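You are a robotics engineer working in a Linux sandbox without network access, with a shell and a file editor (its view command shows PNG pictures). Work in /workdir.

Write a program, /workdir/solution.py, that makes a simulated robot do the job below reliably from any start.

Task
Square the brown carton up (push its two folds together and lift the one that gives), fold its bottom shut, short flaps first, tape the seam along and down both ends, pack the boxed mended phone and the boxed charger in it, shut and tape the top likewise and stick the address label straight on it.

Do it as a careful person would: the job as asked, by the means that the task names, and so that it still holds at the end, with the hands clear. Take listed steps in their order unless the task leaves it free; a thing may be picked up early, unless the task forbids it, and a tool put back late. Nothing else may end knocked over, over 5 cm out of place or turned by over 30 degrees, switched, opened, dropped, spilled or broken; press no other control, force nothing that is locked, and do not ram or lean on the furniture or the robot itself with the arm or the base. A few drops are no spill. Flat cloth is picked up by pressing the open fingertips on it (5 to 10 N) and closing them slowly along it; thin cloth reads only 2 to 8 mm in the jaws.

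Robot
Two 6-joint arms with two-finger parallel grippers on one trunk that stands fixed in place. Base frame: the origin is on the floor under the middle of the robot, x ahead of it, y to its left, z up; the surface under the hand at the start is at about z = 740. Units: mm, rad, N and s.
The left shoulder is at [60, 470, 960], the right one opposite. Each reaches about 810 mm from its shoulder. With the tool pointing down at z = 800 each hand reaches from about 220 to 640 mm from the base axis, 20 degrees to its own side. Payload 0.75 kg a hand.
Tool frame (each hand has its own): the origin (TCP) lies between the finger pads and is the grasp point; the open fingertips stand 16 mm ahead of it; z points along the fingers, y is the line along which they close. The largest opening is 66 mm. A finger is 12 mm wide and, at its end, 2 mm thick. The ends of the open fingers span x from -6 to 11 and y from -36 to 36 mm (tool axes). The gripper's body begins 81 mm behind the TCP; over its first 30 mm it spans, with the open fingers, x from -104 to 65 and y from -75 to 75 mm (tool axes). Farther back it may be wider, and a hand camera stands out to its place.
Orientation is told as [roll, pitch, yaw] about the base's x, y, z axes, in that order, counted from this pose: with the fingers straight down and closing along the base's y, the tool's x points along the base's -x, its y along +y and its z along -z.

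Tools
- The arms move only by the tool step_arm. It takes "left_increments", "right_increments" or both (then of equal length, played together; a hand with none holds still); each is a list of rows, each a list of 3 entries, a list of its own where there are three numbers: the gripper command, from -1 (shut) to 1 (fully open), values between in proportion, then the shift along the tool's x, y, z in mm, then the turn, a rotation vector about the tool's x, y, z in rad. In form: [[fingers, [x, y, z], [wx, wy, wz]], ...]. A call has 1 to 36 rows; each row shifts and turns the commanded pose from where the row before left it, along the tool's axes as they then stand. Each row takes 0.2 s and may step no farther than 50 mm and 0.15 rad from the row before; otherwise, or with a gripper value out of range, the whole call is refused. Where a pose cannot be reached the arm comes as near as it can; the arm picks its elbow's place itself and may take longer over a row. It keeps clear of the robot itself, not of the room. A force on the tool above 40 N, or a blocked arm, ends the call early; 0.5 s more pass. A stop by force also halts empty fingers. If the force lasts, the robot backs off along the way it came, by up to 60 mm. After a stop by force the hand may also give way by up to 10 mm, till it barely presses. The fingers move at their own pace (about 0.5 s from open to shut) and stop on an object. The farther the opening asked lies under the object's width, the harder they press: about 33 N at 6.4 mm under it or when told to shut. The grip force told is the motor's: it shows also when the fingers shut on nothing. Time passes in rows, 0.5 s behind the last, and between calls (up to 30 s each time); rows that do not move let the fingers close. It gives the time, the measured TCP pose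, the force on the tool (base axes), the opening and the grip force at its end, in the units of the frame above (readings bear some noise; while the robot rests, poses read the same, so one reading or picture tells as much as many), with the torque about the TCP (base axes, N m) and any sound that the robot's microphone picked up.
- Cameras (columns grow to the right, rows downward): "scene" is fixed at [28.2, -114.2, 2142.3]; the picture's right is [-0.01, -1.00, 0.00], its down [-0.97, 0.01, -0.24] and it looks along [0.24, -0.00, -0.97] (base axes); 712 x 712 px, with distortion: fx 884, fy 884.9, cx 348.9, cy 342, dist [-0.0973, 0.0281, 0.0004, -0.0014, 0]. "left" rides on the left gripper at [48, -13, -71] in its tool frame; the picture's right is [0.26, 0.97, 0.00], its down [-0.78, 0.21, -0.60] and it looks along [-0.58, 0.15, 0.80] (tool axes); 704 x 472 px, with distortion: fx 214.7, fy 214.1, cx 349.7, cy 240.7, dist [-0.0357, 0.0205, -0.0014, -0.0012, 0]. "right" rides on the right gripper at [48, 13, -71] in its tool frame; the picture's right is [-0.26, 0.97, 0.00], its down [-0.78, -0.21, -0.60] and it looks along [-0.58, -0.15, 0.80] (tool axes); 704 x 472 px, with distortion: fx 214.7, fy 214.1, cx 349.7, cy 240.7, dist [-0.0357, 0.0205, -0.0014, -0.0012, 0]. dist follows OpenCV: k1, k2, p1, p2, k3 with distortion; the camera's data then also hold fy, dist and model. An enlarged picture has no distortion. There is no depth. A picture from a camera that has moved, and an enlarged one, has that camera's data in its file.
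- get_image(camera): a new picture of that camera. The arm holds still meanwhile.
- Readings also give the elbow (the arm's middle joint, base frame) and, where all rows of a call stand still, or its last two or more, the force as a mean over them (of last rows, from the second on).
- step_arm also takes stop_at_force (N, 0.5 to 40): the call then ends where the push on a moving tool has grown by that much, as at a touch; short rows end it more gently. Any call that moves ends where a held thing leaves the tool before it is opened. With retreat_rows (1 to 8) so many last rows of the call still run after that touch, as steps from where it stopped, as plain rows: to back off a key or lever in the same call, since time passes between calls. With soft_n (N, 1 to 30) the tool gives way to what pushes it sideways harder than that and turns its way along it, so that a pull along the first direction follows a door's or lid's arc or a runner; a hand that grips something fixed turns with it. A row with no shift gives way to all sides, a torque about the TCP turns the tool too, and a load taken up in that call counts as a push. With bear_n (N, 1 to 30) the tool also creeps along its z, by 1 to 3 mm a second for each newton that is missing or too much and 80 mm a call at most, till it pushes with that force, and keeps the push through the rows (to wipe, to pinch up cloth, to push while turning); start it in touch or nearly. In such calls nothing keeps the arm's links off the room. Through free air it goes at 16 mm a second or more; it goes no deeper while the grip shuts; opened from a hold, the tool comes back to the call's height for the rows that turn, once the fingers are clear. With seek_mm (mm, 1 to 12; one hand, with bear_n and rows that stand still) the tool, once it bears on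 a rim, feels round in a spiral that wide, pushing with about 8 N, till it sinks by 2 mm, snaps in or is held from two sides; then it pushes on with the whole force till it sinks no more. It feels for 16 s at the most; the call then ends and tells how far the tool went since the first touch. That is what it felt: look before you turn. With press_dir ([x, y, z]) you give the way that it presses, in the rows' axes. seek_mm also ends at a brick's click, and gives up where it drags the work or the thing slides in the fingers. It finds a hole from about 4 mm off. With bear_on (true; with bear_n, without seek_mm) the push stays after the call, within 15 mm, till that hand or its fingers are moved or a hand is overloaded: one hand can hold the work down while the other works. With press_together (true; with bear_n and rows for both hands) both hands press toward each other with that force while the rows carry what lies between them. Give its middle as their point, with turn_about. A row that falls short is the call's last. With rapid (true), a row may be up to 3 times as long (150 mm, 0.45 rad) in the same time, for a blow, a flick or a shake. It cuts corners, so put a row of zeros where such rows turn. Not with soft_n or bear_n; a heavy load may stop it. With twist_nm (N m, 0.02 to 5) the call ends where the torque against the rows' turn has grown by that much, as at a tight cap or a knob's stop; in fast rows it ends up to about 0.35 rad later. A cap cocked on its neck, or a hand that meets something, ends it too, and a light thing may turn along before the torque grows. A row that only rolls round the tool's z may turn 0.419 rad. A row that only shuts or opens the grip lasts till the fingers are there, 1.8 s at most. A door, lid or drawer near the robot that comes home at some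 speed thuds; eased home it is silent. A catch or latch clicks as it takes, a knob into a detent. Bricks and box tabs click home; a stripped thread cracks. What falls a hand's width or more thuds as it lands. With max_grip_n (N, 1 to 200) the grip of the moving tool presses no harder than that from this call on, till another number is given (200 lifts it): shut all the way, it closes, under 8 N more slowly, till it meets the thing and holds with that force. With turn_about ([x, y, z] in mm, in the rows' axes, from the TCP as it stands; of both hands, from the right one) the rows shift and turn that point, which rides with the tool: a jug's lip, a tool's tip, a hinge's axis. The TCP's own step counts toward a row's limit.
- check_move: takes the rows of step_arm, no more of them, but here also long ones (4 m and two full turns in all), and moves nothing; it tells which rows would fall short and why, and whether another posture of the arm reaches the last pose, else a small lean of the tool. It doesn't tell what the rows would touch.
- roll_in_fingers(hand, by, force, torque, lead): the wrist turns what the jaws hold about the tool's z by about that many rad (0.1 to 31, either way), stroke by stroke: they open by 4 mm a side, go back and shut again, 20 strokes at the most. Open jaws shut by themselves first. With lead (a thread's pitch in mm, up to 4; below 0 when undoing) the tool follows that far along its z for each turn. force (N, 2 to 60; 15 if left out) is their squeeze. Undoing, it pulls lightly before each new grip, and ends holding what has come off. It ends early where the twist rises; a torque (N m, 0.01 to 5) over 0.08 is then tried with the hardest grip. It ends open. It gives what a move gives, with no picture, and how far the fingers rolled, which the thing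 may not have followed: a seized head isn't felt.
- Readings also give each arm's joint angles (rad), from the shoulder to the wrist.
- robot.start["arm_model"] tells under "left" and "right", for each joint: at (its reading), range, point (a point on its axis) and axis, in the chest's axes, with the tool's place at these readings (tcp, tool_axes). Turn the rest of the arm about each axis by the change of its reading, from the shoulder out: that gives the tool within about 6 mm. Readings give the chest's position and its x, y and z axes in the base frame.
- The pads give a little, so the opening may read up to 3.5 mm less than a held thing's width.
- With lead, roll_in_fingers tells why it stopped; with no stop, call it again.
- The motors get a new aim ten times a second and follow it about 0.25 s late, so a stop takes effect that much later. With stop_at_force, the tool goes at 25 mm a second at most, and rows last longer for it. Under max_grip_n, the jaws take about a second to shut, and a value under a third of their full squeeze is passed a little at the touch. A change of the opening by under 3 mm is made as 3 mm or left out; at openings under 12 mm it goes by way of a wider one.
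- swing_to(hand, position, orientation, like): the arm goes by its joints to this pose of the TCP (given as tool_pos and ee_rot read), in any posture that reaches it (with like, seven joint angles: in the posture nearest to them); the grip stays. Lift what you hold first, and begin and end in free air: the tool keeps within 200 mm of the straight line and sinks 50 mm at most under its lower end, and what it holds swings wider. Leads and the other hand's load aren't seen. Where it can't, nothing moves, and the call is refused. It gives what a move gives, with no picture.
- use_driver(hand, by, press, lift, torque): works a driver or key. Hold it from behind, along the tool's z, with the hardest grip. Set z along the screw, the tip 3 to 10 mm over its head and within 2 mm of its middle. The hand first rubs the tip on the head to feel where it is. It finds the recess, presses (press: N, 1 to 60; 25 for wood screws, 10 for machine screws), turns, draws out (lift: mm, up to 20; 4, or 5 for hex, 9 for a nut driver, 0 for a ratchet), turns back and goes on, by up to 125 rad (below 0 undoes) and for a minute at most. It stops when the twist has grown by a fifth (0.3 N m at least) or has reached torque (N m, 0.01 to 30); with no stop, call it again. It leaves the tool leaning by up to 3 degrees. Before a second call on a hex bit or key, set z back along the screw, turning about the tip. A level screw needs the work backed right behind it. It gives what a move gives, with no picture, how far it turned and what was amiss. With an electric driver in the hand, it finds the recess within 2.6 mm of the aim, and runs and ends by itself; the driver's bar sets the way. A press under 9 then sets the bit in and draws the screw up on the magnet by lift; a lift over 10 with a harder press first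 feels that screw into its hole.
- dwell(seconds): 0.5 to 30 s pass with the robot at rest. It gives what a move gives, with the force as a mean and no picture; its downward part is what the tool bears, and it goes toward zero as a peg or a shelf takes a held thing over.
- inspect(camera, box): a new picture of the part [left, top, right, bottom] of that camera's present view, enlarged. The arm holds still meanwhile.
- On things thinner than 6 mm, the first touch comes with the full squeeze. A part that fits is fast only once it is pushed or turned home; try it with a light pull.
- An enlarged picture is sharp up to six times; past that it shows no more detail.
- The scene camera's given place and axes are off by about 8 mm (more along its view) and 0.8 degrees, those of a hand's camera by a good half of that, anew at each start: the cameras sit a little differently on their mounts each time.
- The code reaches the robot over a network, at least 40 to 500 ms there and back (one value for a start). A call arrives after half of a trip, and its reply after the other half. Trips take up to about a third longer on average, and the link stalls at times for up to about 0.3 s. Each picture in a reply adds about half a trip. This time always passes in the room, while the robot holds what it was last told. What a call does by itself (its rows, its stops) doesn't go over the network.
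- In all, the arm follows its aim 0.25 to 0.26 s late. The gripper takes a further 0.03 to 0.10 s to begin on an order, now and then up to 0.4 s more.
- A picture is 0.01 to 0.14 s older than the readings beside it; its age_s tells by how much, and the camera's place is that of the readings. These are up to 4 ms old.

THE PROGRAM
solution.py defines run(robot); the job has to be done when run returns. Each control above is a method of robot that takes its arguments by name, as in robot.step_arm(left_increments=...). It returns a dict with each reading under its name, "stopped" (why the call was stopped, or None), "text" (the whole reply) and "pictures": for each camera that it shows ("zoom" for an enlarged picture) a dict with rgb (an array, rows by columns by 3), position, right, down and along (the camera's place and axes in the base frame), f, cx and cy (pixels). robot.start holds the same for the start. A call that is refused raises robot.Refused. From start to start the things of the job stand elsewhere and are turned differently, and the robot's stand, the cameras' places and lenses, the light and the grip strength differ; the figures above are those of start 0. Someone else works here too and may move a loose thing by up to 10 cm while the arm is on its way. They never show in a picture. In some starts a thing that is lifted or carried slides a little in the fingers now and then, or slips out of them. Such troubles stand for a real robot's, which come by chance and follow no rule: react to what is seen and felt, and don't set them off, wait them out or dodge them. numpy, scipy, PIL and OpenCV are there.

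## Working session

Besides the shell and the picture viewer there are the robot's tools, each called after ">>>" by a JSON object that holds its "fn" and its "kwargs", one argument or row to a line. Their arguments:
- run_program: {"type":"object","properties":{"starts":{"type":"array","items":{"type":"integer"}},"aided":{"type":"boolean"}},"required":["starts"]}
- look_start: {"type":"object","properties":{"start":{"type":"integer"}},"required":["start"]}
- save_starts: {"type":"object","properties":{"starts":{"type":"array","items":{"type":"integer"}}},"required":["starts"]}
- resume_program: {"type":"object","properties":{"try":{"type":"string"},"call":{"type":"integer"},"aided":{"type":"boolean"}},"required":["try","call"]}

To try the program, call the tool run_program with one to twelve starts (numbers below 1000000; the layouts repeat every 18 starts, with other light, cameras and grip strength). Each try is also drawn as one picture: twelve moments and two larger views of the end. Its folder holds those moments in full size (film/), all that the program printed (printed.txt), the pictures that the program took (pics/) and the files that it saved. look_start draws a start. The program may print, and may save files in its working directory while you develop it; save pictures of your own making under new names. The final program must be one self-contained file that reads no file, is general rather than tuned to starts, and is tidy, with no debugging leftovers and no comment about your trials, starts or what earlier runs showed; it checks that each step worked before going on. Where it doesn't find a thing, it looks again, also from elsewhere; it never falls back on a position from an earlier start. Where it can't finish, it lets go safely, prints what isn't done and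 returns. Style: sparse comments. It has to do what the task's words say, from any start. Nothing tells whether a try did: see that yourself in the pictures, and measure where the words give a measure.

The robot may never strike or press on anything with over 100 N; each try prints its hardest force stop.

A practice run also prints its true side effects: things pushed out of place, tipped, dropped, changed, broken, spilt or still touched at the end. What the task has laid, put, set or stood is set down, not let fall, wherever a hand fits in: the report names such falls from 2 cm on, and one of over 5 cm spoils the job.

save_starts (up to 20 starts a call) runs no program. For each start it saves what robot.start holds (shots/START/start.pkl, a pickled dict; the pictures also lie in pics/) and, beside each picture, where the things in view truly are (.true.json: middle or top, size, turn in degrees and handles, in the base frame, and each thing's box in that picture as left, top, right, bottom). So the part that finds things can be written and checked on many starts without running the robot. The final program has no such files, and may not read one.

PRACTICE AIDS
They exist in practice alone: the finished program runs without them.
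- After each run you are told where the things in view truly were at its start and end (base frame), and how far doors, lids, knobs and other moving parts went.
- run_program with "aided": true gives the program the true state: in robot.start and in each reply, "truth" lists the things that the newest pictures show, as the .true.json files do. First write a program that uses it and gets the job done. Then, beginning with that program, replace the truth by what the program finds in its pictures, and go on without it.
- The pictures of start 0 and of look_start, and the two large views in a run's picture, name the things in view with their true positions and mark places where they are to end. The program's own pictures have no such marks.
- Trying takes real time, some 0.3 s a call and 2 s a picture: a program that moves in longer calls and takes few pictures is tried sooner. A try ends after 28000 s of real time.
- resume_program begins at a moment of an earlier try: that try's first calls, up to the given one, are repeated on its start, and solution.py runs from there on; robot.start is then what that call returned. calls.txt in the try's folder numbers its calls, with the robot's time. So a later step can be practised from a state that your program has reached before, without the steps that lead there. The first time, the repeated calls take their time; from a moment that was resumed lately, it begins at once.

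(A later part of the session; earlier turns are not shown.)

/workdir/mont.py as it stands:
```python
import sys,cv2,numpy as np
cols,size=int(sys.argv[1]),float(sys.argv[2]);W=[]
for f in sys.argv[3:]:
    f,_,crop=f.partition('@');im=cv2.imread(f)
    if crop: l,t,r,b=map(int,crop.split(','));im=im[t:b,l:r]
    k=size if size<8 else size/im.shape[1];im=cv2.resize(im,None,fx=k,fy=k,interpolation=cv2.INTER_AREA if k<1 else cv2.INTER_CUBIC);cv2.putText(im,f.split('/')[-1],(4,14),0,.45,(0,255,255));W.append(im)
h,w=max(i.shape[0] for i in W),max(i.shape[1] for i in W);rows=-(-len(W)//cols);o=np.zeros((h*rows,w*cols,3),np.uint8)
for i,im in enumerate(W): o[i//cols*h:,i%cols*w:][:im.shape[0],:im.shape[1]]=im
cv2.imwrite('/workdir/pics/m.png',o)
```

```bash
cd /workdir && cat src/g_job.py | sed -n 1,520p
```

```text
# --------------------------------------------------------------------- job

TRIES = 6


class Job:
    """The steps. Each one looks first and checks last, so that it can be tried again."""

    def __init__(self, robot):
        self.rig = Rig(robot)
        self.left, self.right = self.rig.arm.values()
        self.sight = Sight(self.rig)
        self.held_gun = self.held_item = self.held_label = self.grasp = self.sealed = None
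        self.charger_end, self.label_skew = 1, 0

    def steps(self):
        return [('find the things', self.survey),
                ('make room', self.clear_away),
                ('square the carton up', self.square_up),
                ('stand it bottom up', self.stand_up),
                ('fold the short bottom flaps', lambda: self.fold_shorts(self.spots.stood)),
                ('turn it for taping', lambda: self.swivel('right', 0, self.spots.bottom, 90)),
                ('fold the long bottom flaps', lambda: self.fold_longs(self.spots.bottom)),
                ('tape the bottom', lambda: self.tape(self.spots.bottom)),
                ('put the tape gun back', lambda: self.restore_gun(self.at_home)),
                ('turn it over', self.turn_over),
                ('spread the top flaps', self.spread),
                ('turn it for packing', lambda: self.swivel('left', 1, self.spots.pack.facing(90), 90)),
                ('pack the charger', lambda: self.pack('charger')),
                ('pack the phone', lambda: self.pack('phone')),
                ('fold the short top flaps', lambda: self.fold_shorts(self.spots.pack)),
                ('turn it for taping', lambda: self.swivel('left', 1, self.spots.top, -90)),
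                ('fold the long top flaps', lambda: self.fold_longs(self.spots.top)),
                ('tape the top', lambda: self.tape(self.spots.top)),
                ('stick the label on', self.label),
                ('put the tape gun back', lambda: self.restore_gun(self.at_home))]

    def attempt(self, step):
        for tries_left in range(TRIES)[::-1]:
            try:
                return step()
            except (Failed, ValueError) as reason:
                print('Trying again:' if tries_left else 'Giving up:', reason)
                self.withdraw()
        if self.held_label:
            self.return_label()
        raise Failed('too many tries')

    def withdraw(self):
        """Backs off, puts down what is held and parks the arms."""
        for side, arm in self.rig.arm.items():
            if np.allclose(arm.q_aim, PARK[side]):
                continue
            with suppress(Failed):
                if arm.load is not None and arm.gap < 10 and not self.held_label:
                    self.released(side)
                if arm.load is None and arm.gap > 2 and arm.aim.grip == -1:
                    self.rig.fingers(side, min(1.0, (arm.gap + 25) / 33 - 1))
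                self.rig.go(side, moved(arm.aim, -arm.aim.R[:, 2] * 30 * (arm.load is None) + Z * 10),
                            moved(arm.aim, Z * 80), step=12)
        for _ in range(2):
            with suppress(Failed):
                if self.held_gun:
                    self.rig.park('left')
                    self.return_gun()
                if self.held_item:
                    self.set_down(self.places[self.held_item[0]])
                return self.rig.park()

    def released(self, side):
        self.rig.arm[side].empty()
        if side == 'right':
            self.held_gun = None
        else:
            self.held_item = self.held_label = None

    def note(self, carton):
        self.carton, self.rig.hull = carton, carton.hull()
        return carton

    def look(self, **expected):
        """The carton as it is seen with both arms out of the way."""
        self.note(self.carton._replace(**expected))
        self.rig.park()
        return self.note(self.sight.carton(self.carton))

    def survey(self):
        layout = self.sight.survey()
        self.planner = Planner(self.rig, layout)
        self.spots, self.places = self.planner.arrange()
        self.rig.boxes = self.planner.boxes
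        self.rig.boxes.update(layout.items)
        self.gun, self.gun_home, self.feeder = layout.gun, layout.gun, layout.label
        self.note(layout.flat)

    # ------------------------------------------------------------ the items

    def find(self, name):
        self.rig.park()
        self.rig.boxes[name] = self.sight.item(name, self.rig.boxes[name])
        return self.rig.boxes[name]

    def nudge(self, side, name, way):
        self.rig.enter(side, way)
        self.sight.confirm(name, side)
        self.rig.go(side, *way[1:], step=10)

    def fetch(self, name, item):
        """Takes an item from the table, after dragging it clear if the fingers have no room."""
        for _ in range(2):
            if self.planner.grasp(name, item, [self.rig.hull], ALL_GRASPS)[1] > 3:
                self.nudge('left', name, self.planner.pulling(name, item, self.rig.hull))
                item = self.find(name)
        self.pick(name, item, [self.rig.hull])

    def pick(self, name, item, around, hover=70):
        rig = self.rig
        rig.boxes[name] = item
        self.grasp, cost = self.planner.grasp(name, item, around)
        if cost > 3 and norm(item.centre - self.places[name].centre) > 15:
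            self.grasp = self.planner.grasp(name, item, around, ALL_GRASPS)[0]
        at, held = item_grasp(item, *self.grasp)
        rig.enter('left', [moved(at, Z * hover), at])
        self.sight.confirm(name, 'left')
        rig.go('left', at, step=12)
        width = rig.fingers('left', -1.0, 25) + 1
        half = min(item.half, item.half[[0, 2, 1]], key=lambda half: abs(2 * half[1] - width))  # the grip tells its face
        if abs(2 * half[1] - width) > 5:
            raise Failed(f'the {name} was not gripped')
        rig.boxes[name], held = item._replace(half=half), held._replace(p=held.p + at.R[2] * (half - item.half)[2])
        self.held_item, self.left.load = (name, held), box_balls(held, half)
        rig.go('left', moved(self.left.aim, Z * hover), step=10)
        self.check_grip()

    def check_grip(self):
        if self.left.gap < 20:
            name = self.held_item[0]
            self.released('left')
            raise Failed(f'the {name} slipped out')

    def measure_item(self):
        self.check_grip()
        name, held = self.held_item
        half = self.rig.boxes[name].half
        held = self.sight.held_item(held, half)
        self.held_item, self.left.load = (name, held), box_balls(held, half)
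        return held

    def set_down(self, place):
        rig, (name, held) = self.rig, self.held_item
        way_round = self.planner.grasp(name, place, [rig.hull], [(k, self.grasp[1]) for k in (0, 180)])[0][0]
        half = rig.boxes[name].half
        centre, axes, _ = rig.boxes[name] = Box(vec(*place.centre[:2], TABLE + half[2]), place.R @ turn(Z, way_round), half)
        rig.enter('left', [item_pose(centre + Z * height, axes, held) for height in (45, 0)])
        held = self.measure_item()
        rig.go('left', item_pose(centre + Z * 15, axes, held), item_pose(centre, axes, held), step=8)
        rig.fingers('left', 1.0)
        self.released('left')
        rig.go('left', moved(self.left.aim, Z * 70))

    def clear_away(self):
        """Sets aside the items that lie where the work is done."""
        for name in ('phone', 'charger'):
            item, place = self.find(name), self.places[name]
            if norm(item.centre - place.centre) < 15:
                continue
            if any(gaps_to([self.rig.boxes[other]], outline(place, 10))[0] < 15 for other in ITEMS if other != name):
                place = self.places[name] = self.planner.parking(name, item, self.spots.pack)
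            if place is not item:
                self.fetch(name, item)
                self.set_down(place)
                if norm(self.find(name).centre - place.centre) > 15:
                    raise Failed(f'the {name} is not where it was put')

    def lower_in(self, carton, middle, along, fall, tilt):
        """Lowers the held item between the flaps, and takes it to its place above the floor."""
        rig, aside = self.rig, 1
        height = FLOOR + rig.boxes[self.held_item[0]].half[2] - carton.level

        def pose(along, up, tilt=0):
            return item_pose(carton.at(along, aside, height + up),
                             turn(carton.v, -tilt) @ turn(Z, carton.az + 90), self.held_item[1])

        rig.enter('left', [pose(middle, 190), pose(along, fall, tilt)])
        self.measure_item()
        rig.go('left', pose(middle, 185), step=12)
        for _ in range(3):
            rig.go('left', pose(middle, 120), step=12)
            self.measure_item()
            rig.go('left', pose(middle, 112), pose(middle, 76), step=10)
            slope = (self.left.R @ self.measure_item().R)[2, 0]
            if abs(slope) < 0.1:
                break
            aside -= 4 * np.sign(slope)  # the higher end has caught on the rim
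        else:
            rig.go('left', pose(middle, 185), step=12)
            raise Failed('the item catches on the rim')
        rig.go('left', pose(middle, fall + 12), pose(along, fall, tilt), step=10)
        way_out = pose(along, fall + 25, tilt), pose(middle, 150), pose(middle, 185)
        rig.fingers('left', 0.85)
        self.released('left')
        rig.go('left', *way_out, step=12)

    def misfit(self, name, item, carton):
        """Whether the item is not in the carton, or lies where the phone has to go."""
        if item is None or name == 'phone':
            return item is None
        self.charger_end = np.sign((item.centre - carton.at(0)) @ carton.u)
        return (self.charger_end * (outline(item)[:, :3] - carton.at(0)) @ carton.u).min() < 3

    def pack(self, name):
        rig, carton = self.rig, self.settle(self.spots.pack, 35)
        item = self.sight.inside(name, carton)
        if self.misfit(name, item, carton):
            if item:
                self.pick(name, item, standing_shape(carton).boxes, 170)
            else:
                self.fetch(name, self.find(name))
            if self.grasp[1] > 12:
                self.set_down(self.places[name])
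                raise Failed(f'the {name} had to be fetched nearer first')
            middle = -18 * self.charger_end
            self.lower_in(carton, *((middle, middle, 2, 0) if name == 'phone' else (-18, 38, 12, 6)))
            carton = self.look()
            if self.misfit(name, self.sight.inside(name, carton), carton):
                raise Failed(f'the {name} is not in its place in the carton')
        rig.boxes.pop(name, None)

    # ----------------------------------------------------------- the carton

    def slide(self, flat, goal):
        rig, grasp = self.rig, self.planner.drag_grasp(flat, goal)[0]
        way = [drag_poses(flat.towards(goal, t), grasp, 0, 7) for t in np.linspace(0, 1, 4)]
        hover = 40 + 2 * flat.hull().half[2]
        rig.enter_both([drag_poses(flat, grasp, hover)] + way)
        self.sight.confirm('carton')
        self.note(goal)
        rig.both(drag_poses(flat, grasp, 8), way[0], step=15)
        rig.both(*way, step=10)
        rig.both(drag_poses(goal, grasp), drag_poses(goal, grasp, hover), step=15)

    def settle(self, spot, tolerance):
        """The carton as it is seen, after it has been brought to its spot if it was off it."""
        for _ in range(3):
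            carton = self.note(self.look().facing(spot.az))
            if carton.off(spot) < tolerance or isinstance(carton, Lying) and carton.angle > 50:
                return carton
            if isinstance(carton, Lying):
                self.slide(carton, spot)
            else:
                self.carry(next(shifting_way(carton, spot)), carton.towards(spot, 1))
            tolerance += 6
        raise Failed('the carton could not be brought to its place')

    def feel_heights(self, poses):
        """Rests both hands on known levels, and puts the arms' heights right by them."""
        rig = self.rig
        for _ in range(3):
            rig.both([moved(pose, Z * 25) for pose in poses], [moved(pose, Z * 8) for pose in poses])
            rig.both([Pose(pose.p - Z * 5, pose.R, pose.grip, -Z * 3) for pose in poses], step=3)
            errors = [(pose.p - arm.p + (pose.R - arm.R) @ vec(0, -33 * (pose.grip > 0), TIP))[2]
                      for pose, arm in zip(poses, rig.arm.values())]
            rig.both([moved(pose, Z * 20) for pose in poses])
            for arm, error in zip(rig.arm.values(), errors):
                arm.shift += Z * error  # in place: the hand's camera shares it
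            if max(errors) < 3:
                return
        raise Failed('the table is not where it was expected')

    def raise_walls(self, flat):
        rig, mount = self.rig, self.planner.fold_mount(flat)[0]
        rest = [k for k in RAISING if k[0] > flat.angle + 2]

        def poses(*k):
            return fold_poses(flat, *k, mount)

        left, right = apart = poses(flat.angle, -20, 28, 12)
        rig.enter_both([(moved(left, Z * 70), moved(right, Z * 60)), apart] + [poses(*k) for k in rest[::3]])
        self.sight.confirm('carton')
        if flat.angle == FLAT_ANGLE:
            self.feel_heights((left, moved(right, Z * 2.4 - flat.u * 185)))
        rig.both((moved(left, Z * 20), moved(right, Z * 20)))
        rig.both(apart, poses(flat.angle, -4, 28, 12), step=6)
        squeeze = np.interp(flat.angle, *np.transpose(RAISING)[:2])
        rig.both(poses(flat.angle, squeeze, 28, 12), step=4)
        rig.both(*[poses(*k) for k in rest], step=8)
        rig.go('right', *[top_pose(flat, 88, *k, 1.0) for k in ((13, -6), (9, 0), (8, 5), (8, 12))], step=4, twist=0.04)
        error = 9 - self.right.lag()[2]
        if error > 2.5:
            self.right.shift += Z * error
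            rig.go('right', self.right.aim)
            if self.right.lag()[2] < 3.5:
                self.right.shift -= Z * error
                raise Failed('the walls did not rise')
        rig.go('left', moved(self.left.aim, Z * 10 - flat.u * 10), moved(self.left.aim, Z * 100 - flat.u * 60),
               moved(self.left.aim, Z * 170 - flat.u * 140))
        rig.go('right', top_pose(flat, 100, 10, 12, 1.0), step=6)
        rig.go('right', *[top_pose(flat, 100, 10, 12, grip) for grip in np.linspace(0.8, -0.6, 8)], step=2)
        rig.go('right', top_pose(flat, 100, 10, 0), top_pose(flat, 100, 10), twist=0.05)

    def lean_walls(self, flat, start, end):
        """Bends the walls past square and holds them there, since the folds spring back."""
        rig = self.rig
        rig.go('right', *[top_pose(flat, angle, 8) for angle in np.linspace(start, end, 10)], step=8)
        rig.dwell(25)
        rig.go('right', *[top_pose(flat, angle, 3) for angle in np.linspace(end, 100, 6)], step=8)
        rig.go('right', top_pose(flat, 92, 0), top_pose(flat, 88, -15), step=5)
        rig.go('right', moved(self.right.aim, Z * 60))

    def square_up(self):
        flat = self.settle(self.spots.flat, 12)
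        if flat.angle < self.planner.layout.flat.angle + 2.5:
            flat = flat._replace(angle=FLAT_ANGLE)
        if flat.angle < 84:
            self.raise_walls(flat)
            self.lean_walls(flat, 100, 131)
        if not 84 <= self.look(angle=90).angle < 102:
            raise Failed('the carton is not square')

    def carry(self, way, outcome):
        rig = self.rig
        rig.enter_both(way)
        self.sight.confirm('carton')
        self.note(outcome)
        rig.both(*way[1:3], step=20)
        rig.both(way[3], step=5)
        rig.both(*way[4:-3], step=15, twist=0.08)
        rig.both(*way[-3:-1], step=5)
        rig.both(way[-1], step=12)

    def stand_up(self):
        tube = self.look()
        if isinstance(tube, Lying):
            self.carry(next(standing_way(tube, self.spots.stood)), self.spots.stood)
        if not isinstance(self.look(), Standing):
            raise Failed('the carton does not stand')

    def start_flaps(self, carton, poses, angles, light=False):
        """Bends in each open flap while the other hand backs the wall, or the flap above it if the carton would tip."""
        def pair(k, angle, off, back):
            backing = (max(angles[1 - k], 20 * k) + 8, 18) if light else (0, -12)
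            return [poses(carton, angle, 46, off)[i] if i == k else poses(carton, *backing, back)[i] for i in (0, 1)]

        for k, start in enumerate(angles):
            if start < 20:
                self.rig.both(pair(k, start, 30, 40), pair(k, start, 14, 10), step=20)
                self.rig.both(*[pair(k, angle, 0, 0) for angle in np.linspace(start, 55, 6)], step=6)
                self.rig.both(pair(k, 20, 15, 15), pair(k, 0, 40, 45), step=15)

    def fold_shorts(self, spot):
        rig, carton = self.rig, self.settle(spot, 35)
        rig.enter_both([short_poses(carton, 0, 60, 35), short_poses(carton, 90), short_poses(carton, 170)])
        self.sight.confirm('carton')
        self.start_flaps(carton, short_poses, carton.shorts)
        rig.both(short_poses(carton, 0, 40, 15))
        rig.both(*[short_poses(carton, angle) for angle in np.linspace(0, 175, 17)], step=12)
        rig.dwell(25)
        rig.both(*[short_poses(carton, angle) for angle in np.linspace(175, 70, 8)], short_poses(carton, 30, 120, 20), step=20)
        if min(self.look(shorts=(93, 93)).shorts) < 78:
            raise Failed('a short flap has sprung back')

    def swivel(self, side, flap, goal, by):
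        rig = self.rig
        carton = self.note(self.look().facing(goal.az - by / 2))
        if carton.off(goal) > 15:
            mount = self.planner.swivel_mount(side, carton, goal, flap)[0]

            def pose(t, height, grip=-1.0, along=0):
                return swivel_pose(carton, goal, flap, mount, t, height, grip, along)[0]

            way = [pose(t, 1) for t in np.linspace(0, 1, 8)]
            rig.enter(side, [pose(0, 60, 0.0)] + way)
            self.sight.confirm('carton')
            rig.go(side, pose(0, 0, 0.0))
            if rig.fingers(side, -1.0, 20 if 'phone' in rig.boxes else 200) < 1:
                raise Failed('the flap was not gripped')
            self.note(carton.towards(goal, 1))
            rig.go(side, *way, step=12, twist=0.08)
            if side == 'right':  # the drag skews the untaped walls: go through their play and halfway back
                rig.go(side, pose(1, 1, along=16), step=4)
                rig.go(side, pose(1, 1, along=9), step=2)
            rig.fingers(side, 0.0)
            rig.go(side, moved(rig.arm[side].aim, -rig.arm[side].aim.R[:, 2] * 60))
            if self.look().off(goal) > 20:
                raise Failed('the carton did not follow the hand')

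    def fold_longs(self, spot):
        rig, carton = self.rig, self.settle(spot, 35)
        rig.enter_both([long_poses(carton, min(carton.longs), 55, 45), long_poses(carton, 0, -12), long_poses(carton, 90)])
        self.sight.confirm('carton')
        self.start_flaps(carton, long_poses, carton.longs[::-1], carton.level == RIM_ON_FLAPS)
        rig.both(long_poses(carton, 10, 46, 15))
        rig.both(*[long_poses(carton, angle) for angle in np.linspace(10, 100, 10)], step=8)
        rig.dwell(20)
        rig.both(*[long_poses(carton, angle) for angle in (80, 60, 40)], long_poses(carton, 30, 90, 40), step=15)
        if min(self.look(longs=(53, 53)).longs) < 36:
            raise Failed('a long flap did not fold')

    def turn_over(self):
        if self.look().level == RIM_ON_FLAPS:
            carton = self.settle(self.spots.taped, 25)
            self.carry(next(flipping_way(carton, self.spots.flipped)), self.spots.flipped)
        if self.look().level != RIM_UPRIGHT:
            raise Failed('the carton is not upright')

    def spread(self):
        rig, carton = self.rig, self.settle(self.spots.flipped, 35)
        way = [splay_poses(carton, *k) for k in SPLAYING]
        rig.enter_both(way)
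        self.sight.confirm('carton')
        rig.both(*way[1:3], step=12)
        rig.both(*way[3:7], step=8)
        rig.both(*way[7:], step=12)
        if max(self.look(longs=SPLAYED).longs) > -8:
            raise Failed('a long flap did not stay open')

    # ------------------------------------------------------------- the tape

    def find_gun(self):
        self.rig.park()
        self.gun = self.sight.gun(self.gun)
        self.rig.boxes.update(gun_boxes(self.gun))
        return self.gun

    def at_home(self, gun, _):
        return (norm(gun.p + gun.R @ ROLL - self.gun_home.p - self.gun_home.R @ ROLL) < 35
                and norm(rotvec(gun.R.T @ self.gun_home.R)) < 0.25)

    def restore_gun(self, good):
        """Brings the gun towards its place, however it has come to lie, until it lies well enough."""
        rig, planner = self.rig, self.planner
        for _ in range(5):
            gun = self.find_gun()
            if good(gun, rig.hull):
                return
            way, cost = planner.leading(gun, rig.hull)
            if cost > 5 + planner.leading(self.gun_home, rig.hull)[1]:
                self.nudge('right', 'gun', planner.dragging(gun, rig.hull))
            elif on_edge(gun):
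                self.lead_gun(way, 33, 200)
            else:
                self.lead_gun(way, 22, 18)
                self.gun = self.gun_home
        raise Failed('the tape gun could not be brought to its place')

    def lead_gun(self, way, width, force):
        rig = self.rig
        rig.enter('right', [moved(way[0], Z * 80)._replace(grip=0.7)] + way)
        self.sight.confirm('gun', 'right')
        rig.go('right', way[0], step=15)
        if abs(rig.fingers('right', -1.0, force) - width) > 5:
            raise Failed('the tape gun was not gripped')
        rig.go('right', *way[1:], step=12)
        rig.fingers('right', 0.7)
        rig.go('right', moved(self.right.aim, -self.right.aim.R[:, 2] * 80))

    def take_gun(self):
        rig, way = self.rig, lift_way(self.gun)
        rig.enter('right', [moved(way[0], Z * 80)._replace(grip=1.0)] + way)
        self.sight.confirm('gun', 'right')
        rig.go('right', moved(way[0], Z * 25), way[0], step=15)
        if abs(rig.fingers('right', -1.0) - 22) > 5:
            raise Failed('the tape gun was not gripped')
        self.held_gun, self.right.load = SQUARE_HOLD, gun_balls()
        rig.go('right', *way[1:7], step=12)
        rig.go('right', *way[7:], step=15)
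        self.right.weight = GUN_WEIGHT
        self.measure_gun()

    def measure_gun(self):
        if self.right.gap < 10:
            self.released('right')
            raise Failed('the tape gun slipped out')
        held = self.held_gun = self.sight.held_gun(self.held_gun)
        self.right.point, self.right.load = held.p + held.R @ ROLLER, gun_balls(held)

    def return_gun(self):
        rig = self.rig
        rig.boxes.update(gun_boxes(self.gun_home))
        rig.enter('right', lift_way(self.gun_home, LOWERING, self.held_gun))
        self.measure_gun()
        way = lift_way(self.gun_home, LOWERING, self.held_gun)
        rig.go('right', *way[:3], step=15)
        self.right.weight = 2.5
        rig.go('right', *way[3:], step=12)
        self.measure_gun()
        rig.go('right', lift_way(self.gun_home, LOWERING, self.held_gun)[-1], step=5, twist=0.05)
        rig.fingers('right', 1.0)
        self.released('right')
        self.gun = self.gun_home
        rig.go('right', moved(self.right.aim, Z * 90))

    def roll(self, *keys, push=ZERO, **options):
        self.rig.go('right', *[self.roller_pose(key, push) for key in keys], **options)

    def roller_pose(self, key, push):
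        """Where the forearm would reach its stop, the gun is turned a little off the seam."""
        for yaw in range(9):
            pose = roller_pose(self.carton, self.held_gun, *key, push=push, yaw=yaw)
            if joint_margin(self.right.inverse(pose, self.right.q_aim)) > 0.04:
                break
        return pose

    def tape_wall(self, end, keys):
        """Rolls along an end wall. The gun gives in the fingers, so the hand wrings it until it presses hard enough."""
        press = -self.carton.u * end * 5
        self.roll((end * 134, *keys[0]), step=10)
        self.measure_gun()
        self.roll((end * 134, *keys[0]), (end * 126, *keys[0]), step=5)
        self.rig.hears('rip')
        for wring in -end * np.arange(0, 28, 3):
            self.roll((end * 124, *keys[0], wring), push=press)
            if -end * self.right.torque @ self.carton.v > 0.92:
                break
        self.roll(*[(end * 124, *key, wring) for key in keys[1:]], push=press, step=4)
        if not self.rig.hears('rip'):
            raise Failed('no tape was laid on the end wall')
        return wring
```

```bash
cd /workdir && cat src/g_job.py | sed -n 520,760p; cat b.sh; cat dev/harness.py
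```

```text
        return wring

    def tape_seam(self):
        rig, carton, up = self.rig, self.carton, 15.0
        self.roll((128, -7, 0), (128, 26, 0), (106, 26, 0), step=6, twist=0.07)
        self.measure_gun()
        for along in (106, 106, 82, 58, 34, 34, 10, -14, -38, -62, -86, -106):
            self.roll((along, up, np.interp(along, (-108, -10, 30, 106), (22, 12, 3, 0))), push=-Z * 7.5, step=6)
            up = np.clip(up + 0.8 * self.right.lag()[2], 0, 24)
            if along == 34 and self.left.aim.push[2] > -19:
                rig.go('left', hold_pose(carton, 25), hold_pose(carton, 20, aside=True),
                       hold_pose(carton, 0, 20, True), step=10)
        self.roll((-108, up + 3, 22), (-122, up + 3, 45), (-133, 3, 62), step=5, twist=0.07)

    def cut_tape(self, wring):
        self.rig.hears('snap')
        for tilt in (50, 46, 42, 38, 34, 30):
            self.roll((-124 - 0.4 * max(0, 40 - tilt), -49, tilt, wring), push=self.carton.u * 4)
            if self.rig.hears('snap'):
                break
        self.roll((-128, -49, tilt, wring / 2), (-142, -40, 40, wring / 2), (-150, 40, 55), step=10)

    def tape(self, spot):
        if self.sealed != spot:
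            self.restore_gun(self.planner.liftable)
            self.lay_tape(self.settle(spot, 22))
            self.sealed = spot
            self.return_gun()
            self.rig.go('left', hold_pose(self.carton, 40, aside=True), step=10)
        if not self.sight.taped(self.look()):
            self.sealed = None
            raise Failed('the tape does not cover the seam')

    def lay_tape(self, carton):
        rig = self.rig
        rig.enter('left', [hold_pose(carton, 58), hold_pose(carton), hold_pose(carton, aside=True)])
        self.sight.confirm('carton')
        rig.go('left', hold_pose(carton, 40), hold_pose(carton, 0, 17), step=8)
        self.note(carton._replace(longs=SHUT))
        self.take_gun()
        rig.enter('right', [roller_pose(carton, self.held_gun, *k) for k in [(148, -25, 0)] + TAPING])
        self.measure_gun()
        self.tape_wall(1, [(-51, 0), (-7, 0)])
        self.tape_seam()
        self.cut_tape(self.tape_wall(-1, [(-16, 63), (-30, 61), (-48, 56)]))

    # ------------------------------------------------------------ the label

    def feeder_pose(self, *key):
        return label_pose(self.feeder.p, self.feeder.R[:, 0], self.label_skew, *key)

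    def take_label(self):
        rig, pose = self.rig, self.feeder_pose
        self.feeder = self.sight.label(self.feeder)
        rig.boxes.update(feeder_boxes(self.feeder))
        if not self.label_waits():
            raise Failed('there is no label on the feeder')
        rig.enter('left', [pose(-30, 50, 30, 0.0), pose(-15, 0, 15), pose(15, 0, 15), pose(-20, 70, 15)])
        self.sight.confirm('label', 'left')
        rig.go('left', pose(-25, 10, 18), pose(-15, 0, 15), step=15)
        rig.go('left', pose(15, -0.5, 15), step=8)
        rig.fingers('left', -1.0, 20)
        self.held_label, self.left.load = True, vec((0, 0, TIP + 35, 80))
        rig.go('left', pose(12, 10, 15), pose(0, 30, 15), step=4)
        rig.go('left', pose(-20, 70, 15), step=8)
        rig.go('left', pose(-20, 130, 15))

    def return_label(self):
        rig, pose = self.rig, self.feeder_pose
        rig.enter('left', [pose(15, 115, 24), pose(15, 5, 24)])
        rig.go('left', pose(15, 5, 24), pose(15, 5, 24, 0.0), pose(-30, 25, 24), step=6)
        self.released('left')
        rig.park()

    def label_waits(self):
        return self.sight.label_at(self.feeder.p, azimuth(self.feeder.R[:, 0])) is not None

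    def stick_label(self, carton):
        if not self.held_label:
            self.label_skew = self.planner.label_skew(carton)[0]
            self.take_label()
        rig, skew, slid = self.rig, self.label_skew, ZERO

        def pose(depth, height, grip=None):
            return label_pose(carton.at(-slid[0], LABEL_ASIDE - slid[1], CARD), heading(carton.az - slid[2]),
                              skew, depth, height, 24, grip)

        def dab(along):
            rig.go('right', dab_pose(carton, along, LABEL_ASIDE, 20), dab_pose(carton, along, LABEL_ASIDE, 4))
            rig.go('right', dab_pose(carton, along, LABEL_ASIDE, 0, 8), step=3)

        rig.enter('left', [pose(15, 115), pose(15, 5)])
        self.sight.confirm('carton')
        seen = self.sight.held_label(skew)
        if seen is not None:
            slid = seen - np.clip(seen, (-4, -4, -4), (6, 4, 2))
        elif self.label_waits():
            self.released('left')
            raise Failed('the label was not gripped')
        rig.go('left', pose(15, 80))
        rig.go('left', pose(15, 45), pose(15, 5), step=6)
        rig.enter('right', [dab_pose(carton, along, LABEL_ASIDE, 50) for along in (40, -40)])
        dab(40)
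        rig.go('left', pose(15, 8, -0.6))
        self.released('left')
        rig.dwell(1)
        rig.go('left', pose(-20, 16), step=5)
        rig.go('left', pose(-60, 70))
        for along in (0, -40):
            rig.go('right', moved(self.right.aim, Z * 20))
            dab(along)
        rig.go('right', moved(self.right.aim, Z * 60))

    def label(self):
        self.stick_label(self.settle(self.spots.top, 150 if self.held_label else 35))
        carton = self.look().facing(0)
        az = self.sight.label_at(carton.at(0, LABEL_ASIDE, CARD), carton.az)
        if az is None or abs(az - carton.az) > 6:
            raise Failed('the label is not on straight')


def run(robot):
    job = Job(robot)
    steps = job.steps()
    for k, (_, step) in enumerate(steps):
        try:
            job.attempt(step)
        except Failed:
            print('Not done:', '; '.join(what for what, _ in steps[k:]))
            return
    print('The carton is packed, taped and labelled.')
#!/bin/bash
# ./b.sh [-r RUN STEP] [python assignments]   builds the practice program
cd /workdir; R="RESUME=None"
if [ "$1" = -r ]; then
  f=$(find runs/$2* -name "mark_$3.pkl" | head -1)
  R=$(python3 -c "
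import base64,pickle,sys,zlib
b=open('$f','rb').read();print('RESUME=%r'%base64.b64encode(zlib.compress(b)));print('$f call',pickle.loads(b)[1],file=sys.stderr)")
  shift 3
fi
(cat src/*.py dev/harness.py; echo "$R"; echo "UNTIL=99;SHOW=()"; for a in "$@"; do echo "$a"; done) > solution.py; python3 -m py_compile solution.py; date


# ---- practice harness
GUN_MIDDLE=vec(153.5,17,0)
import pickle,base64,time,traceback
LOG=open('log.txt','w') if not globals().get('OFFLINE') else open('/tmp/log.txt','w')
T={};NOW={};SHOTS=[];N=[0]
def log(*a): print(N[0],*a,file=LOG,flush=True)
def fm(v): return '['+' '.join(f'{x:.0f}' for x in np.ravel(v))+']'
def fc(c):
    if isinstance(c,Lying): return f'L({c.x:.0f},{c.y:.0f},{c.az:.0f}) th{c.angle:.1f}'
    if isinstance(c,Standing): return f'S({c.x:.0f},{c.y:.0f},{c.az:.0f}) z{c.level:.0f} s{fm(c.shorts)} l{fm(c.longs)} k{c.skew:.1f}'
    return str(c)
def absorb(r):
    if r.get('truth'):
        NOW.clear()
        for t in r['truth']: NOW[t['name'].replace('brown carton ','')]=t
        T.update(NOW)
_read=Arm.read
def read(self,reply): _read(self,reply);self.force=np.array(reply[self.side+'_contact_force'])
Arm.read=read
_call=Rig.call
def call(self,name,**k):
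    try: r=_call(self,name,**k)
    except Failed as e: N[0]+=REFUSED_COUNTS;log(name,'REFUSED',e);raise
    N[0]+=1;absorb(r)
    if name in('step_arm','dwell'):
        sides=[s for s in SIDES if s+'_increments' in k or name=='dwell'];self.pending=(name,sides,len(k.get(sides[0]+'_increments',[])),r.get('heard'),r['stopped'],r.get('clock'))
        if r['stopped'] or name=='dwell' or 'max_grip_n' in k: flush(self)
    elif r.get('stopped') or r.get('heard'): log(name,r.get('stopped'),r.get('heard'))
    return r
REFUSED_COUNTS=1
def flush(rig):
    p=rig.__dict__.pop('pending',None)
    if p: log(p[0][:4],p[2],f't{p[5]:.0f}',' '.join(f'{s[0]}{fm(a.p)} e{fm(a.lag())} F{fm(a.force)} Ty{a.torque[1]:.2f} g{a.gap:.1f}' for s in p[1] for a in [rig.arm[s]]),p[3] or '',p[4] or '')
_play=Rig.play
def play(self,paths,**o):
    for side in paths:
        if self.arm[side].command is None: self.swing(side,self.arm[side].q)
    size=4 if any(self.arm[s].weight>3 for s in paths) else 36
    self.rows(*next(iter(paths.items())))
    for i in range(0,min(map(len,paths.values())),size): _play(self,{s:p[i:i+size] for s,p in paths.items()},**o);flush(self)
Rig.call,Rig.play=call,play
_view=Eyes.view
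def view(self,picture,camera):
    v=_view(self,picture,camera);v.n=N[0];SHOTS.append(v);return v
Eyes.view=view
def true_carton(guess):
    t=T['brown carton'];P=lambda k:vec(*NOW[k]['pivot'])
    th=next((a+b*NOW[k]['now'] for k,a,b in(('left wall',0,1),('right wall',0,1),('back wall',180,-1)) if k in NOW),None)
    if th is None: th=T['left wall']['now']
    if t['tilt']<20 and t['centre'][2]<760: return Lying(*t['centre'][:2],t['yaw'],th)
    if abs(t['tilt']-90)>12: raise Failed(f'carton tumbled {t}')
    c=vec(*t['centre']);e='bottom' if c[2]>830 else 'top';w=heading(t['yaw']);n=across(w);n=n*np.sign(n@(vec(*T['inside']['top'])-c))
    cs,sn=cos_sin(th);m=c+n*76.8*sn+w*75*cs;az=guess.az+wrap(t['yaw']-guess.az,180);u,v=heading(az),heading(az+90)
    longs,shorts=list(getattr(guess,'longs',(0,0))),list(getattr(guess,'shorts',(0,0)))
    for k,d,axis,out in(('front',-n,v,longs),('back',n,v,longs),('left',-w,u,shorts),('right',w,u,shorts)):
        if f'{k} {e} flap' in NOW: out[int(d@axis>0)]=NOW[f'{k} {e} flap']['now']
    return Standing(*m[:2],az,RIM_ON_FLAPS if e=='bottom' else RIM_UPRIGHT,tuple(shorts),tuple(longs),(90-th)*np.sign((w@u)*(n@v)))
NAMES={'charger':'boxed charger','phone':'boxed mended phone'}
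def true_item(name):
    t=T[NAMES[name]];half=ITEMS[name]/2
    if t['tilt']>45: half=half[[0,2,1]]
    return Box(vec(*t['centre']),turn(Z,t['yaw']),half)
def true_gun():
    t=T['red tape gun'];Q=turn(Z,t['yaw']);return Frame(vec(*t['centre'])-Q@GUN_MIDDLE,Q)
def true_label():
    t=T['address label'];return Frame(vec(*t['centre']),turn(Z,wrap(t['yaw']+90,180)))
class Free: pass
class TrueSight: pass
def true_held_gun(a):
    t=T['red tape gun'];c,h=(a.R.T@(vec(*p)-a.p) for p in(t['centre'],t['handles'][0]));d=DOWN@(c-h)
    G=DOWN@turn(Y,-np.degrees(np.arctan2(d[2],d[0])))@turn(Z,np.degrees(np.arctan2(d[1],np.hypot(d[0],d[2])))-10.3)
    return Frame(c-G@GUN_MIDDLE,G)
def par(h,h0): R=h.R@h0.R.T;return np.r_[h.p+h.R@GRASP-h0.p-h0.R@GRASP,np.degrees(rotvec(R))]
SCORE=[0]
_refine=refine
def refine(*a,**k):
    f=_refine(*a,**k);SCORE.append(f.score);return f
def versus(s,k,a,r):
    if r is None: return 'None'
    if k=='carton':
        try: t=true_carton(r)
        except Exception as e: return fc(r)+f' truth? {e}'
        return f"{fc(r)} sc{s.found['carton'][1]:.2f} err{fm([r.x-t.x,r.y-t.y,wrap(r.az-t.az,180)])}"+('' if type(t) is type(r) and t.level==r.level else ' WRONG STATE')+(f' true th{t.angle}' if isinstance(t,Lying) else f' true k{t.skew:.1f}')
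    if k=='item': t=true_item(a[0]);return f"{a[0]} {fm(r.centre)} sc{s.found[a[0]][1]:.2f} err{fm([*(r.centre-t.centre),wrap(azimuth(r.R[:,0])-azimuth(t.R[:,0]),180)])}"
    if k=='gun': t=T['red tape gun'];return f"{fm(r.p+r.R@GUN_MIDDLE)} {azimuth(r.R[:,0]):.0f} n{r.R[2,2]:.0f} t{r.R[2,1]:.0f} sc{s.found[k][1]:.2f} true{fm(t['centre'])} {t['yaw']:.0f} tilt{t['tilt']}"
    if k in('gun','label'): t=true_gun() if k=='gun' else true_label();return f"{fm(r.p)} {azimuth(r.R[:,0]):.0f} sc{s.found[k][1]:.2f} err{fm([*(r.p-t.p),wrap(azimuth(r.R[:,0])-azimuth(t.R[:,0]))])}"
    if k=='held_gun':
        arm=s.rig.arm['right'];t=true_held_gun(arm);return f"{fm(par(r,SQUARE_HOLD))} sc{max(SCORE[2::2]):.2f} true{fm(par(t,SQUARE_HOLD))} roller err{fm(arm.R@(r.p+r.R@ROLLER-t.p-t.R@ROLLER))}"
    if k=='inside': t=true_item(a[0]);return f"{a[0]} {fm(r.centre)} {fm(r.half)} sc{s.found[a[0]][1]:.2f} err{fm([*(r.centre-t.centre),wrap(azimuth(r.R[:,0])-azimuth(t.R[:,0]),180)])} along {(r.centre-a[1].at(0))@a[1].u:.0f}"
    if k=='held_item': return f"{fm(r.p-a[0].p)} {fm(np.degrees(rotvec(r.R@a[0].R.T)))} sc{max(SCORE[2::2]):.2f}"
    if k=='survey': return ' '.join([fc(r.flat),*[versus(s,'item',[n],b) for n,b in r.items.items()],versus(s,'gun',0,r.gun),versus(s,'label',0,r.label),f'front {r.front}'])
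    return str(np.round(r,1)) if k in('held_label','label_at') else str(r)
def plain(x):
    if hasattr(x,'_fields'): return (type(x).__name__,[plain(k) for k in x],'nt')
    if isinstance(x,dict): return {k:plain(v) for k,v in x.items()}
    if isinstance(x,(tuple,list)): return type(x)(plain(k) for k in x)
    if type(x).__name__ in('Job','Rig','Arm','Planner','Eyes','View','Free','Sight','TrueSight','Recorded'): return (type(x).__name__,id(x),'ref')
    return x
def freeze(root,skip=('robot','rgb','swept','cache','found','near')):
    objs={}
    def walk(x):
        if isinstance(x,dict): [walk(v) for v in x.values()]
        elif isinstance(x,(tuple,list)): [walk(v) for v in x]
        elif isinstance(plain(x),tuple) and id(x) not in objs:
            d={k:v for k,v in x.__dict__.items() if k not in skip};objs[id(x)]=plain(d);walk(d)
    walk(root);return plain(root),objs
def thaw(frozen):
    root,objs=frozen;made={}
    def up(x):
        if isinstance(x,tuple) and len(x)==3 and isinstance(x[2],str) and x[2]=='nt': return globals()[x[0]](*[up(k) for k in x[1]])
        if isinstance(x,tuple) and len(x)==3 and isinstance(x[2],str) and x[2]=='ref':
            if x[1] not in made: c=globals()[x[0]];made[x[1]]=o=c.__new__(c);o.__dict__.update(up(objs[x[1]]))
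            return made[x[1]]
        if isinstance(x,dict): return {k:up(v) for k,v in x.items()}
        if isinstance(x,(tuple,list)): return type(x)(up(k) for k in x)
        return x
    return up(root)
RECORD=[]
class Recorded:
    def __init__(s,inner): s.inner=inner
    def __getattr__(s,k):
        if k=='inner' or k.startswith('__'): raise AttributeError(k)
        f=getattr(s.inner,k)
        if not callable(f): return f
        def g(*a):
            SHOTS.clear();del SCORE[1:];r=None;t0=time.process_time()
            try: r=f(*a);return r
            finally:
                try: text=versus(s.inner,k,a,r) if k!='confirm' else a[0]+fm(vec(*SCORE[1:])*100)
                except Exception as e: text=f'{fc(r)} ({e!r})'
                log('SEE',k,text,f'{time.process_time()-t0:.1f}s')
                RECORD.append(freeze(dict(kind=k,args=a,result=r,views=list(SHOTS),arm=s.inner.rig.arm,truth=dict(NOW),step=STEP[0])))
        return g
STEP=[0]
def run(robot):
    first=0;absorb(robot.start)
    if RESUME:
        import zlib
        first,N[0],known,st=pickle.loads(zlib.decompress(base64.b64decode(RESUME)));job=thaw(st);T.update(known);job.rig.robot=robot;job.rig.boxes=job.planner.boxes;job.planner.swept=[]
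        job.sight=job.sight.inner
        job.sight.found={};job.gun_home=job.planner.layout.gun;job.__dict__.setdefault('charger_end',1);job.__dict__.setdefault('label_skew',0)
    else: job=Job(robot)
    job.sight=Recorded(job.sight);steps=job.steps();t0=time.process_time();line=[]
    try:
        for k in range(first,min(len(steps),UNTIL)):
            STEP[0]=k
            if k: pickle.dump((k,N[0],T,freeze(job)),open(f'mark_{k}.pkl','wb'))
            log('==== STEP',k,steps[k][0])
            def step():
                try: steps[k][1]()
                except Failed as e: log('FAILED',e,'<'.join(f'{f.name}:{f.lineno}' for f in traceback.extract_tb(e.__traceback__)[::-1]));print(f'  @{N[0]} step {k}',end=' ');raise
            job.attempt(step);log('DONE',fc(job.carton))
            if k in SHOW: print(k,fc(job.carton))
            if k==18 and 'address label' in T:
                c=true_carton(job.carton.facing(0));t=T['address label'];d=vec(*t['centre'])-c.at(0);print('label',fm([d@c.u,d@c.v,d[2]]),'skew',round(wrap(t['yaw']+90-c.az,180),1),t['tilt'])
        else:
            if UNTIL<len(steps): pickle.dump((UNTIL,N[0],T,freeze(job)),open(f'mark_{UNTIL}.pkl','wb'))
    except Failed: print('NOT DONE from',k,steps[k][0])
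    finally: pickle.dump(RECORD,open('record.pkl','wb'));print('calls',N[0],'cpu',round(time.process_time()-t0))
```

```bash
cd /workdir && python3 mont.py 2 0.9 runs/105_start101/film/07_638s.png runs/105_start101/film/08_764s.png runs/105_start101/film/09_894s.png runs/105_start101/film/10_1015s.png; sed -n 280,392p runs/105_start101/calls.txt | awk '{printf "%s %s %s | ", $1,$2,$4}'; cat runs/105_start101/printed.txt
```

```text
280 616.4 step_arm | 281 617.7 step_arm | 282 619.1 step_arm | 283 620.6 step_arm | 284 622.1 step_arm | 285 623.1 step_arm | 286 623.3 get_image | 287 624.8 step_arm | 288 625.7 step_arm | 289 627.2 step_arm | 290 628.0 step_arm | 291 629.5 step_arm | 292 630.4 step_arm | 293 631.9 step_arm | 294 632.9 step_arm | 295 638.1 step_arm | 296 639.0 step_arm | 297 640.5 step_arm | 298 641.8 step_arm | 299 643.3 step_arm | 300 644.5 step_arm | 301 646.0 step_arm | 302 647.1 step_arm | 303 648.6 step_arm | 304 649.6 step_arm | 305 651.1 step_arm | 306 652.2 step_arm | 307 653.9 step_arm | 308 654.7 step_arm | 309 656.2 step_arm | 310 657.8 step_arm | 311 659.2 step_arm | 312 660.7 step_arm | 313 662.2 step_arm | 314 663.7 step_arm | 315 665.1 step_arm | 316 666.6 step_arm | 317 668.1 step_arm | 318 669.0 step_arm | 319 670.3 step_arm | 320 670.5 get_image | 321 672.3 step_arm | 322 673.3 step_arm | 323 674.2 step_arm | 324 675.2 step_arm | 325 676.3 step_arm | 326 677.1 step_arm | 327 678.0 step_arm | 328 678.9 step_arm | 329 680.4 step_arm | 330 681.6 step_arm | 331 682.7 step_arm | 332 683.6 step_arm | 333 684.5 step_arm | 334 685.3 step_arm | 335 686.8 step_arm | 336 688.3 step_arm | 337 689.8 step_arm | 338 691.3 step_arm | 339 692.8 swing_to | 340 694.3 step_arm | 341 695.4 step_arm | 342 697.0 step_arm | 343 697.9 step_arm | 344 699.3 swing_to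 | 345 700.8 step_arm | 346 702.3 step_arm | 347 703.8 step_arm | 348 705.2 step_arm | 349 706.6 step_arm | 350 707.5 swing_to | 351 710.0 step_arm | 352 710.9 swing_to | 353 713.4 step_arm | 354 719.7 step_arm | 355 720.5 swing_to | 356 724.0 step_arm | 357 724.9 swing_to | 358 725.1 inspect | 359 725.5 inspect | 360 725.8 get_image | 361 735.2 inspect | 362 736.5 step_arm | 363 741.7 step_arm | 364 743.1 swing_to | 365 745.4 step_arm | 366 746.3 swing_to | 367 746.5 inspect | 368 748.4 step_arm | 369 750.0 step_arm | 370 755.8 step_arm | 371 757.0 step_arm | 372 758.4 step_arm | 373 759.9 step_arm | 374 761.3 swing_to | 375 764.2 step_arm | 376 765.1 swing_to | 377 765.2 inspect | 378 765.5 get_image | 379 777.4 inspect | 380 784.4 step_arm | 381 785.2 swing_to | 382 785.4 inspect | 383 787.4 step_arm | 384 789.7 step_arm | 385 797.6 step_arm | 386 805.5 step_arm | 387 809.6 step_arm | 388 811.0 step_arm | 389 811.9 swing_to | 390 814.2 step_arm | 391 816.5 step_arm | 392 817.3 swing_to | Trying again: the phone is not where it was put
Trying again: stopped in row 7 (left hand): the held thing left the tool; the commanded pose is now the measured one
Trying again: stopped in row 1 (right hand): the held thing left the tool; the commanded pose is now the measured one
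Trying again: stopped in row 18 (right hand): the force on the tool passed its limit at 54 N (the readings are from after the stop); the commanded pose is now the measured one
Trying again: stopped in row 6 (right hand): the force on the tool passed its limit at 50 N (the readings are from after the stop); the commanded pose is now the measured one
Trying again: stopped in row 24 (right hand): the held thing left the tool; the commanded pose is now the measured one
Trying again: stopped in row 5 (right hand): the force on the tool passed its limit at 48 N (the readings are from after the stop); the commanded pose is now the measured one
Trying again: the gun was not found
Giving up: the gun was not found
Not done: put the tape gun back; turn it over; spread the top flaps; turn it for packing; pack the charger; pack the phone; fold the short top flaps; turn it for taping; fold the long top flaps; tape the top; stick the label on; put the tape gun back
```

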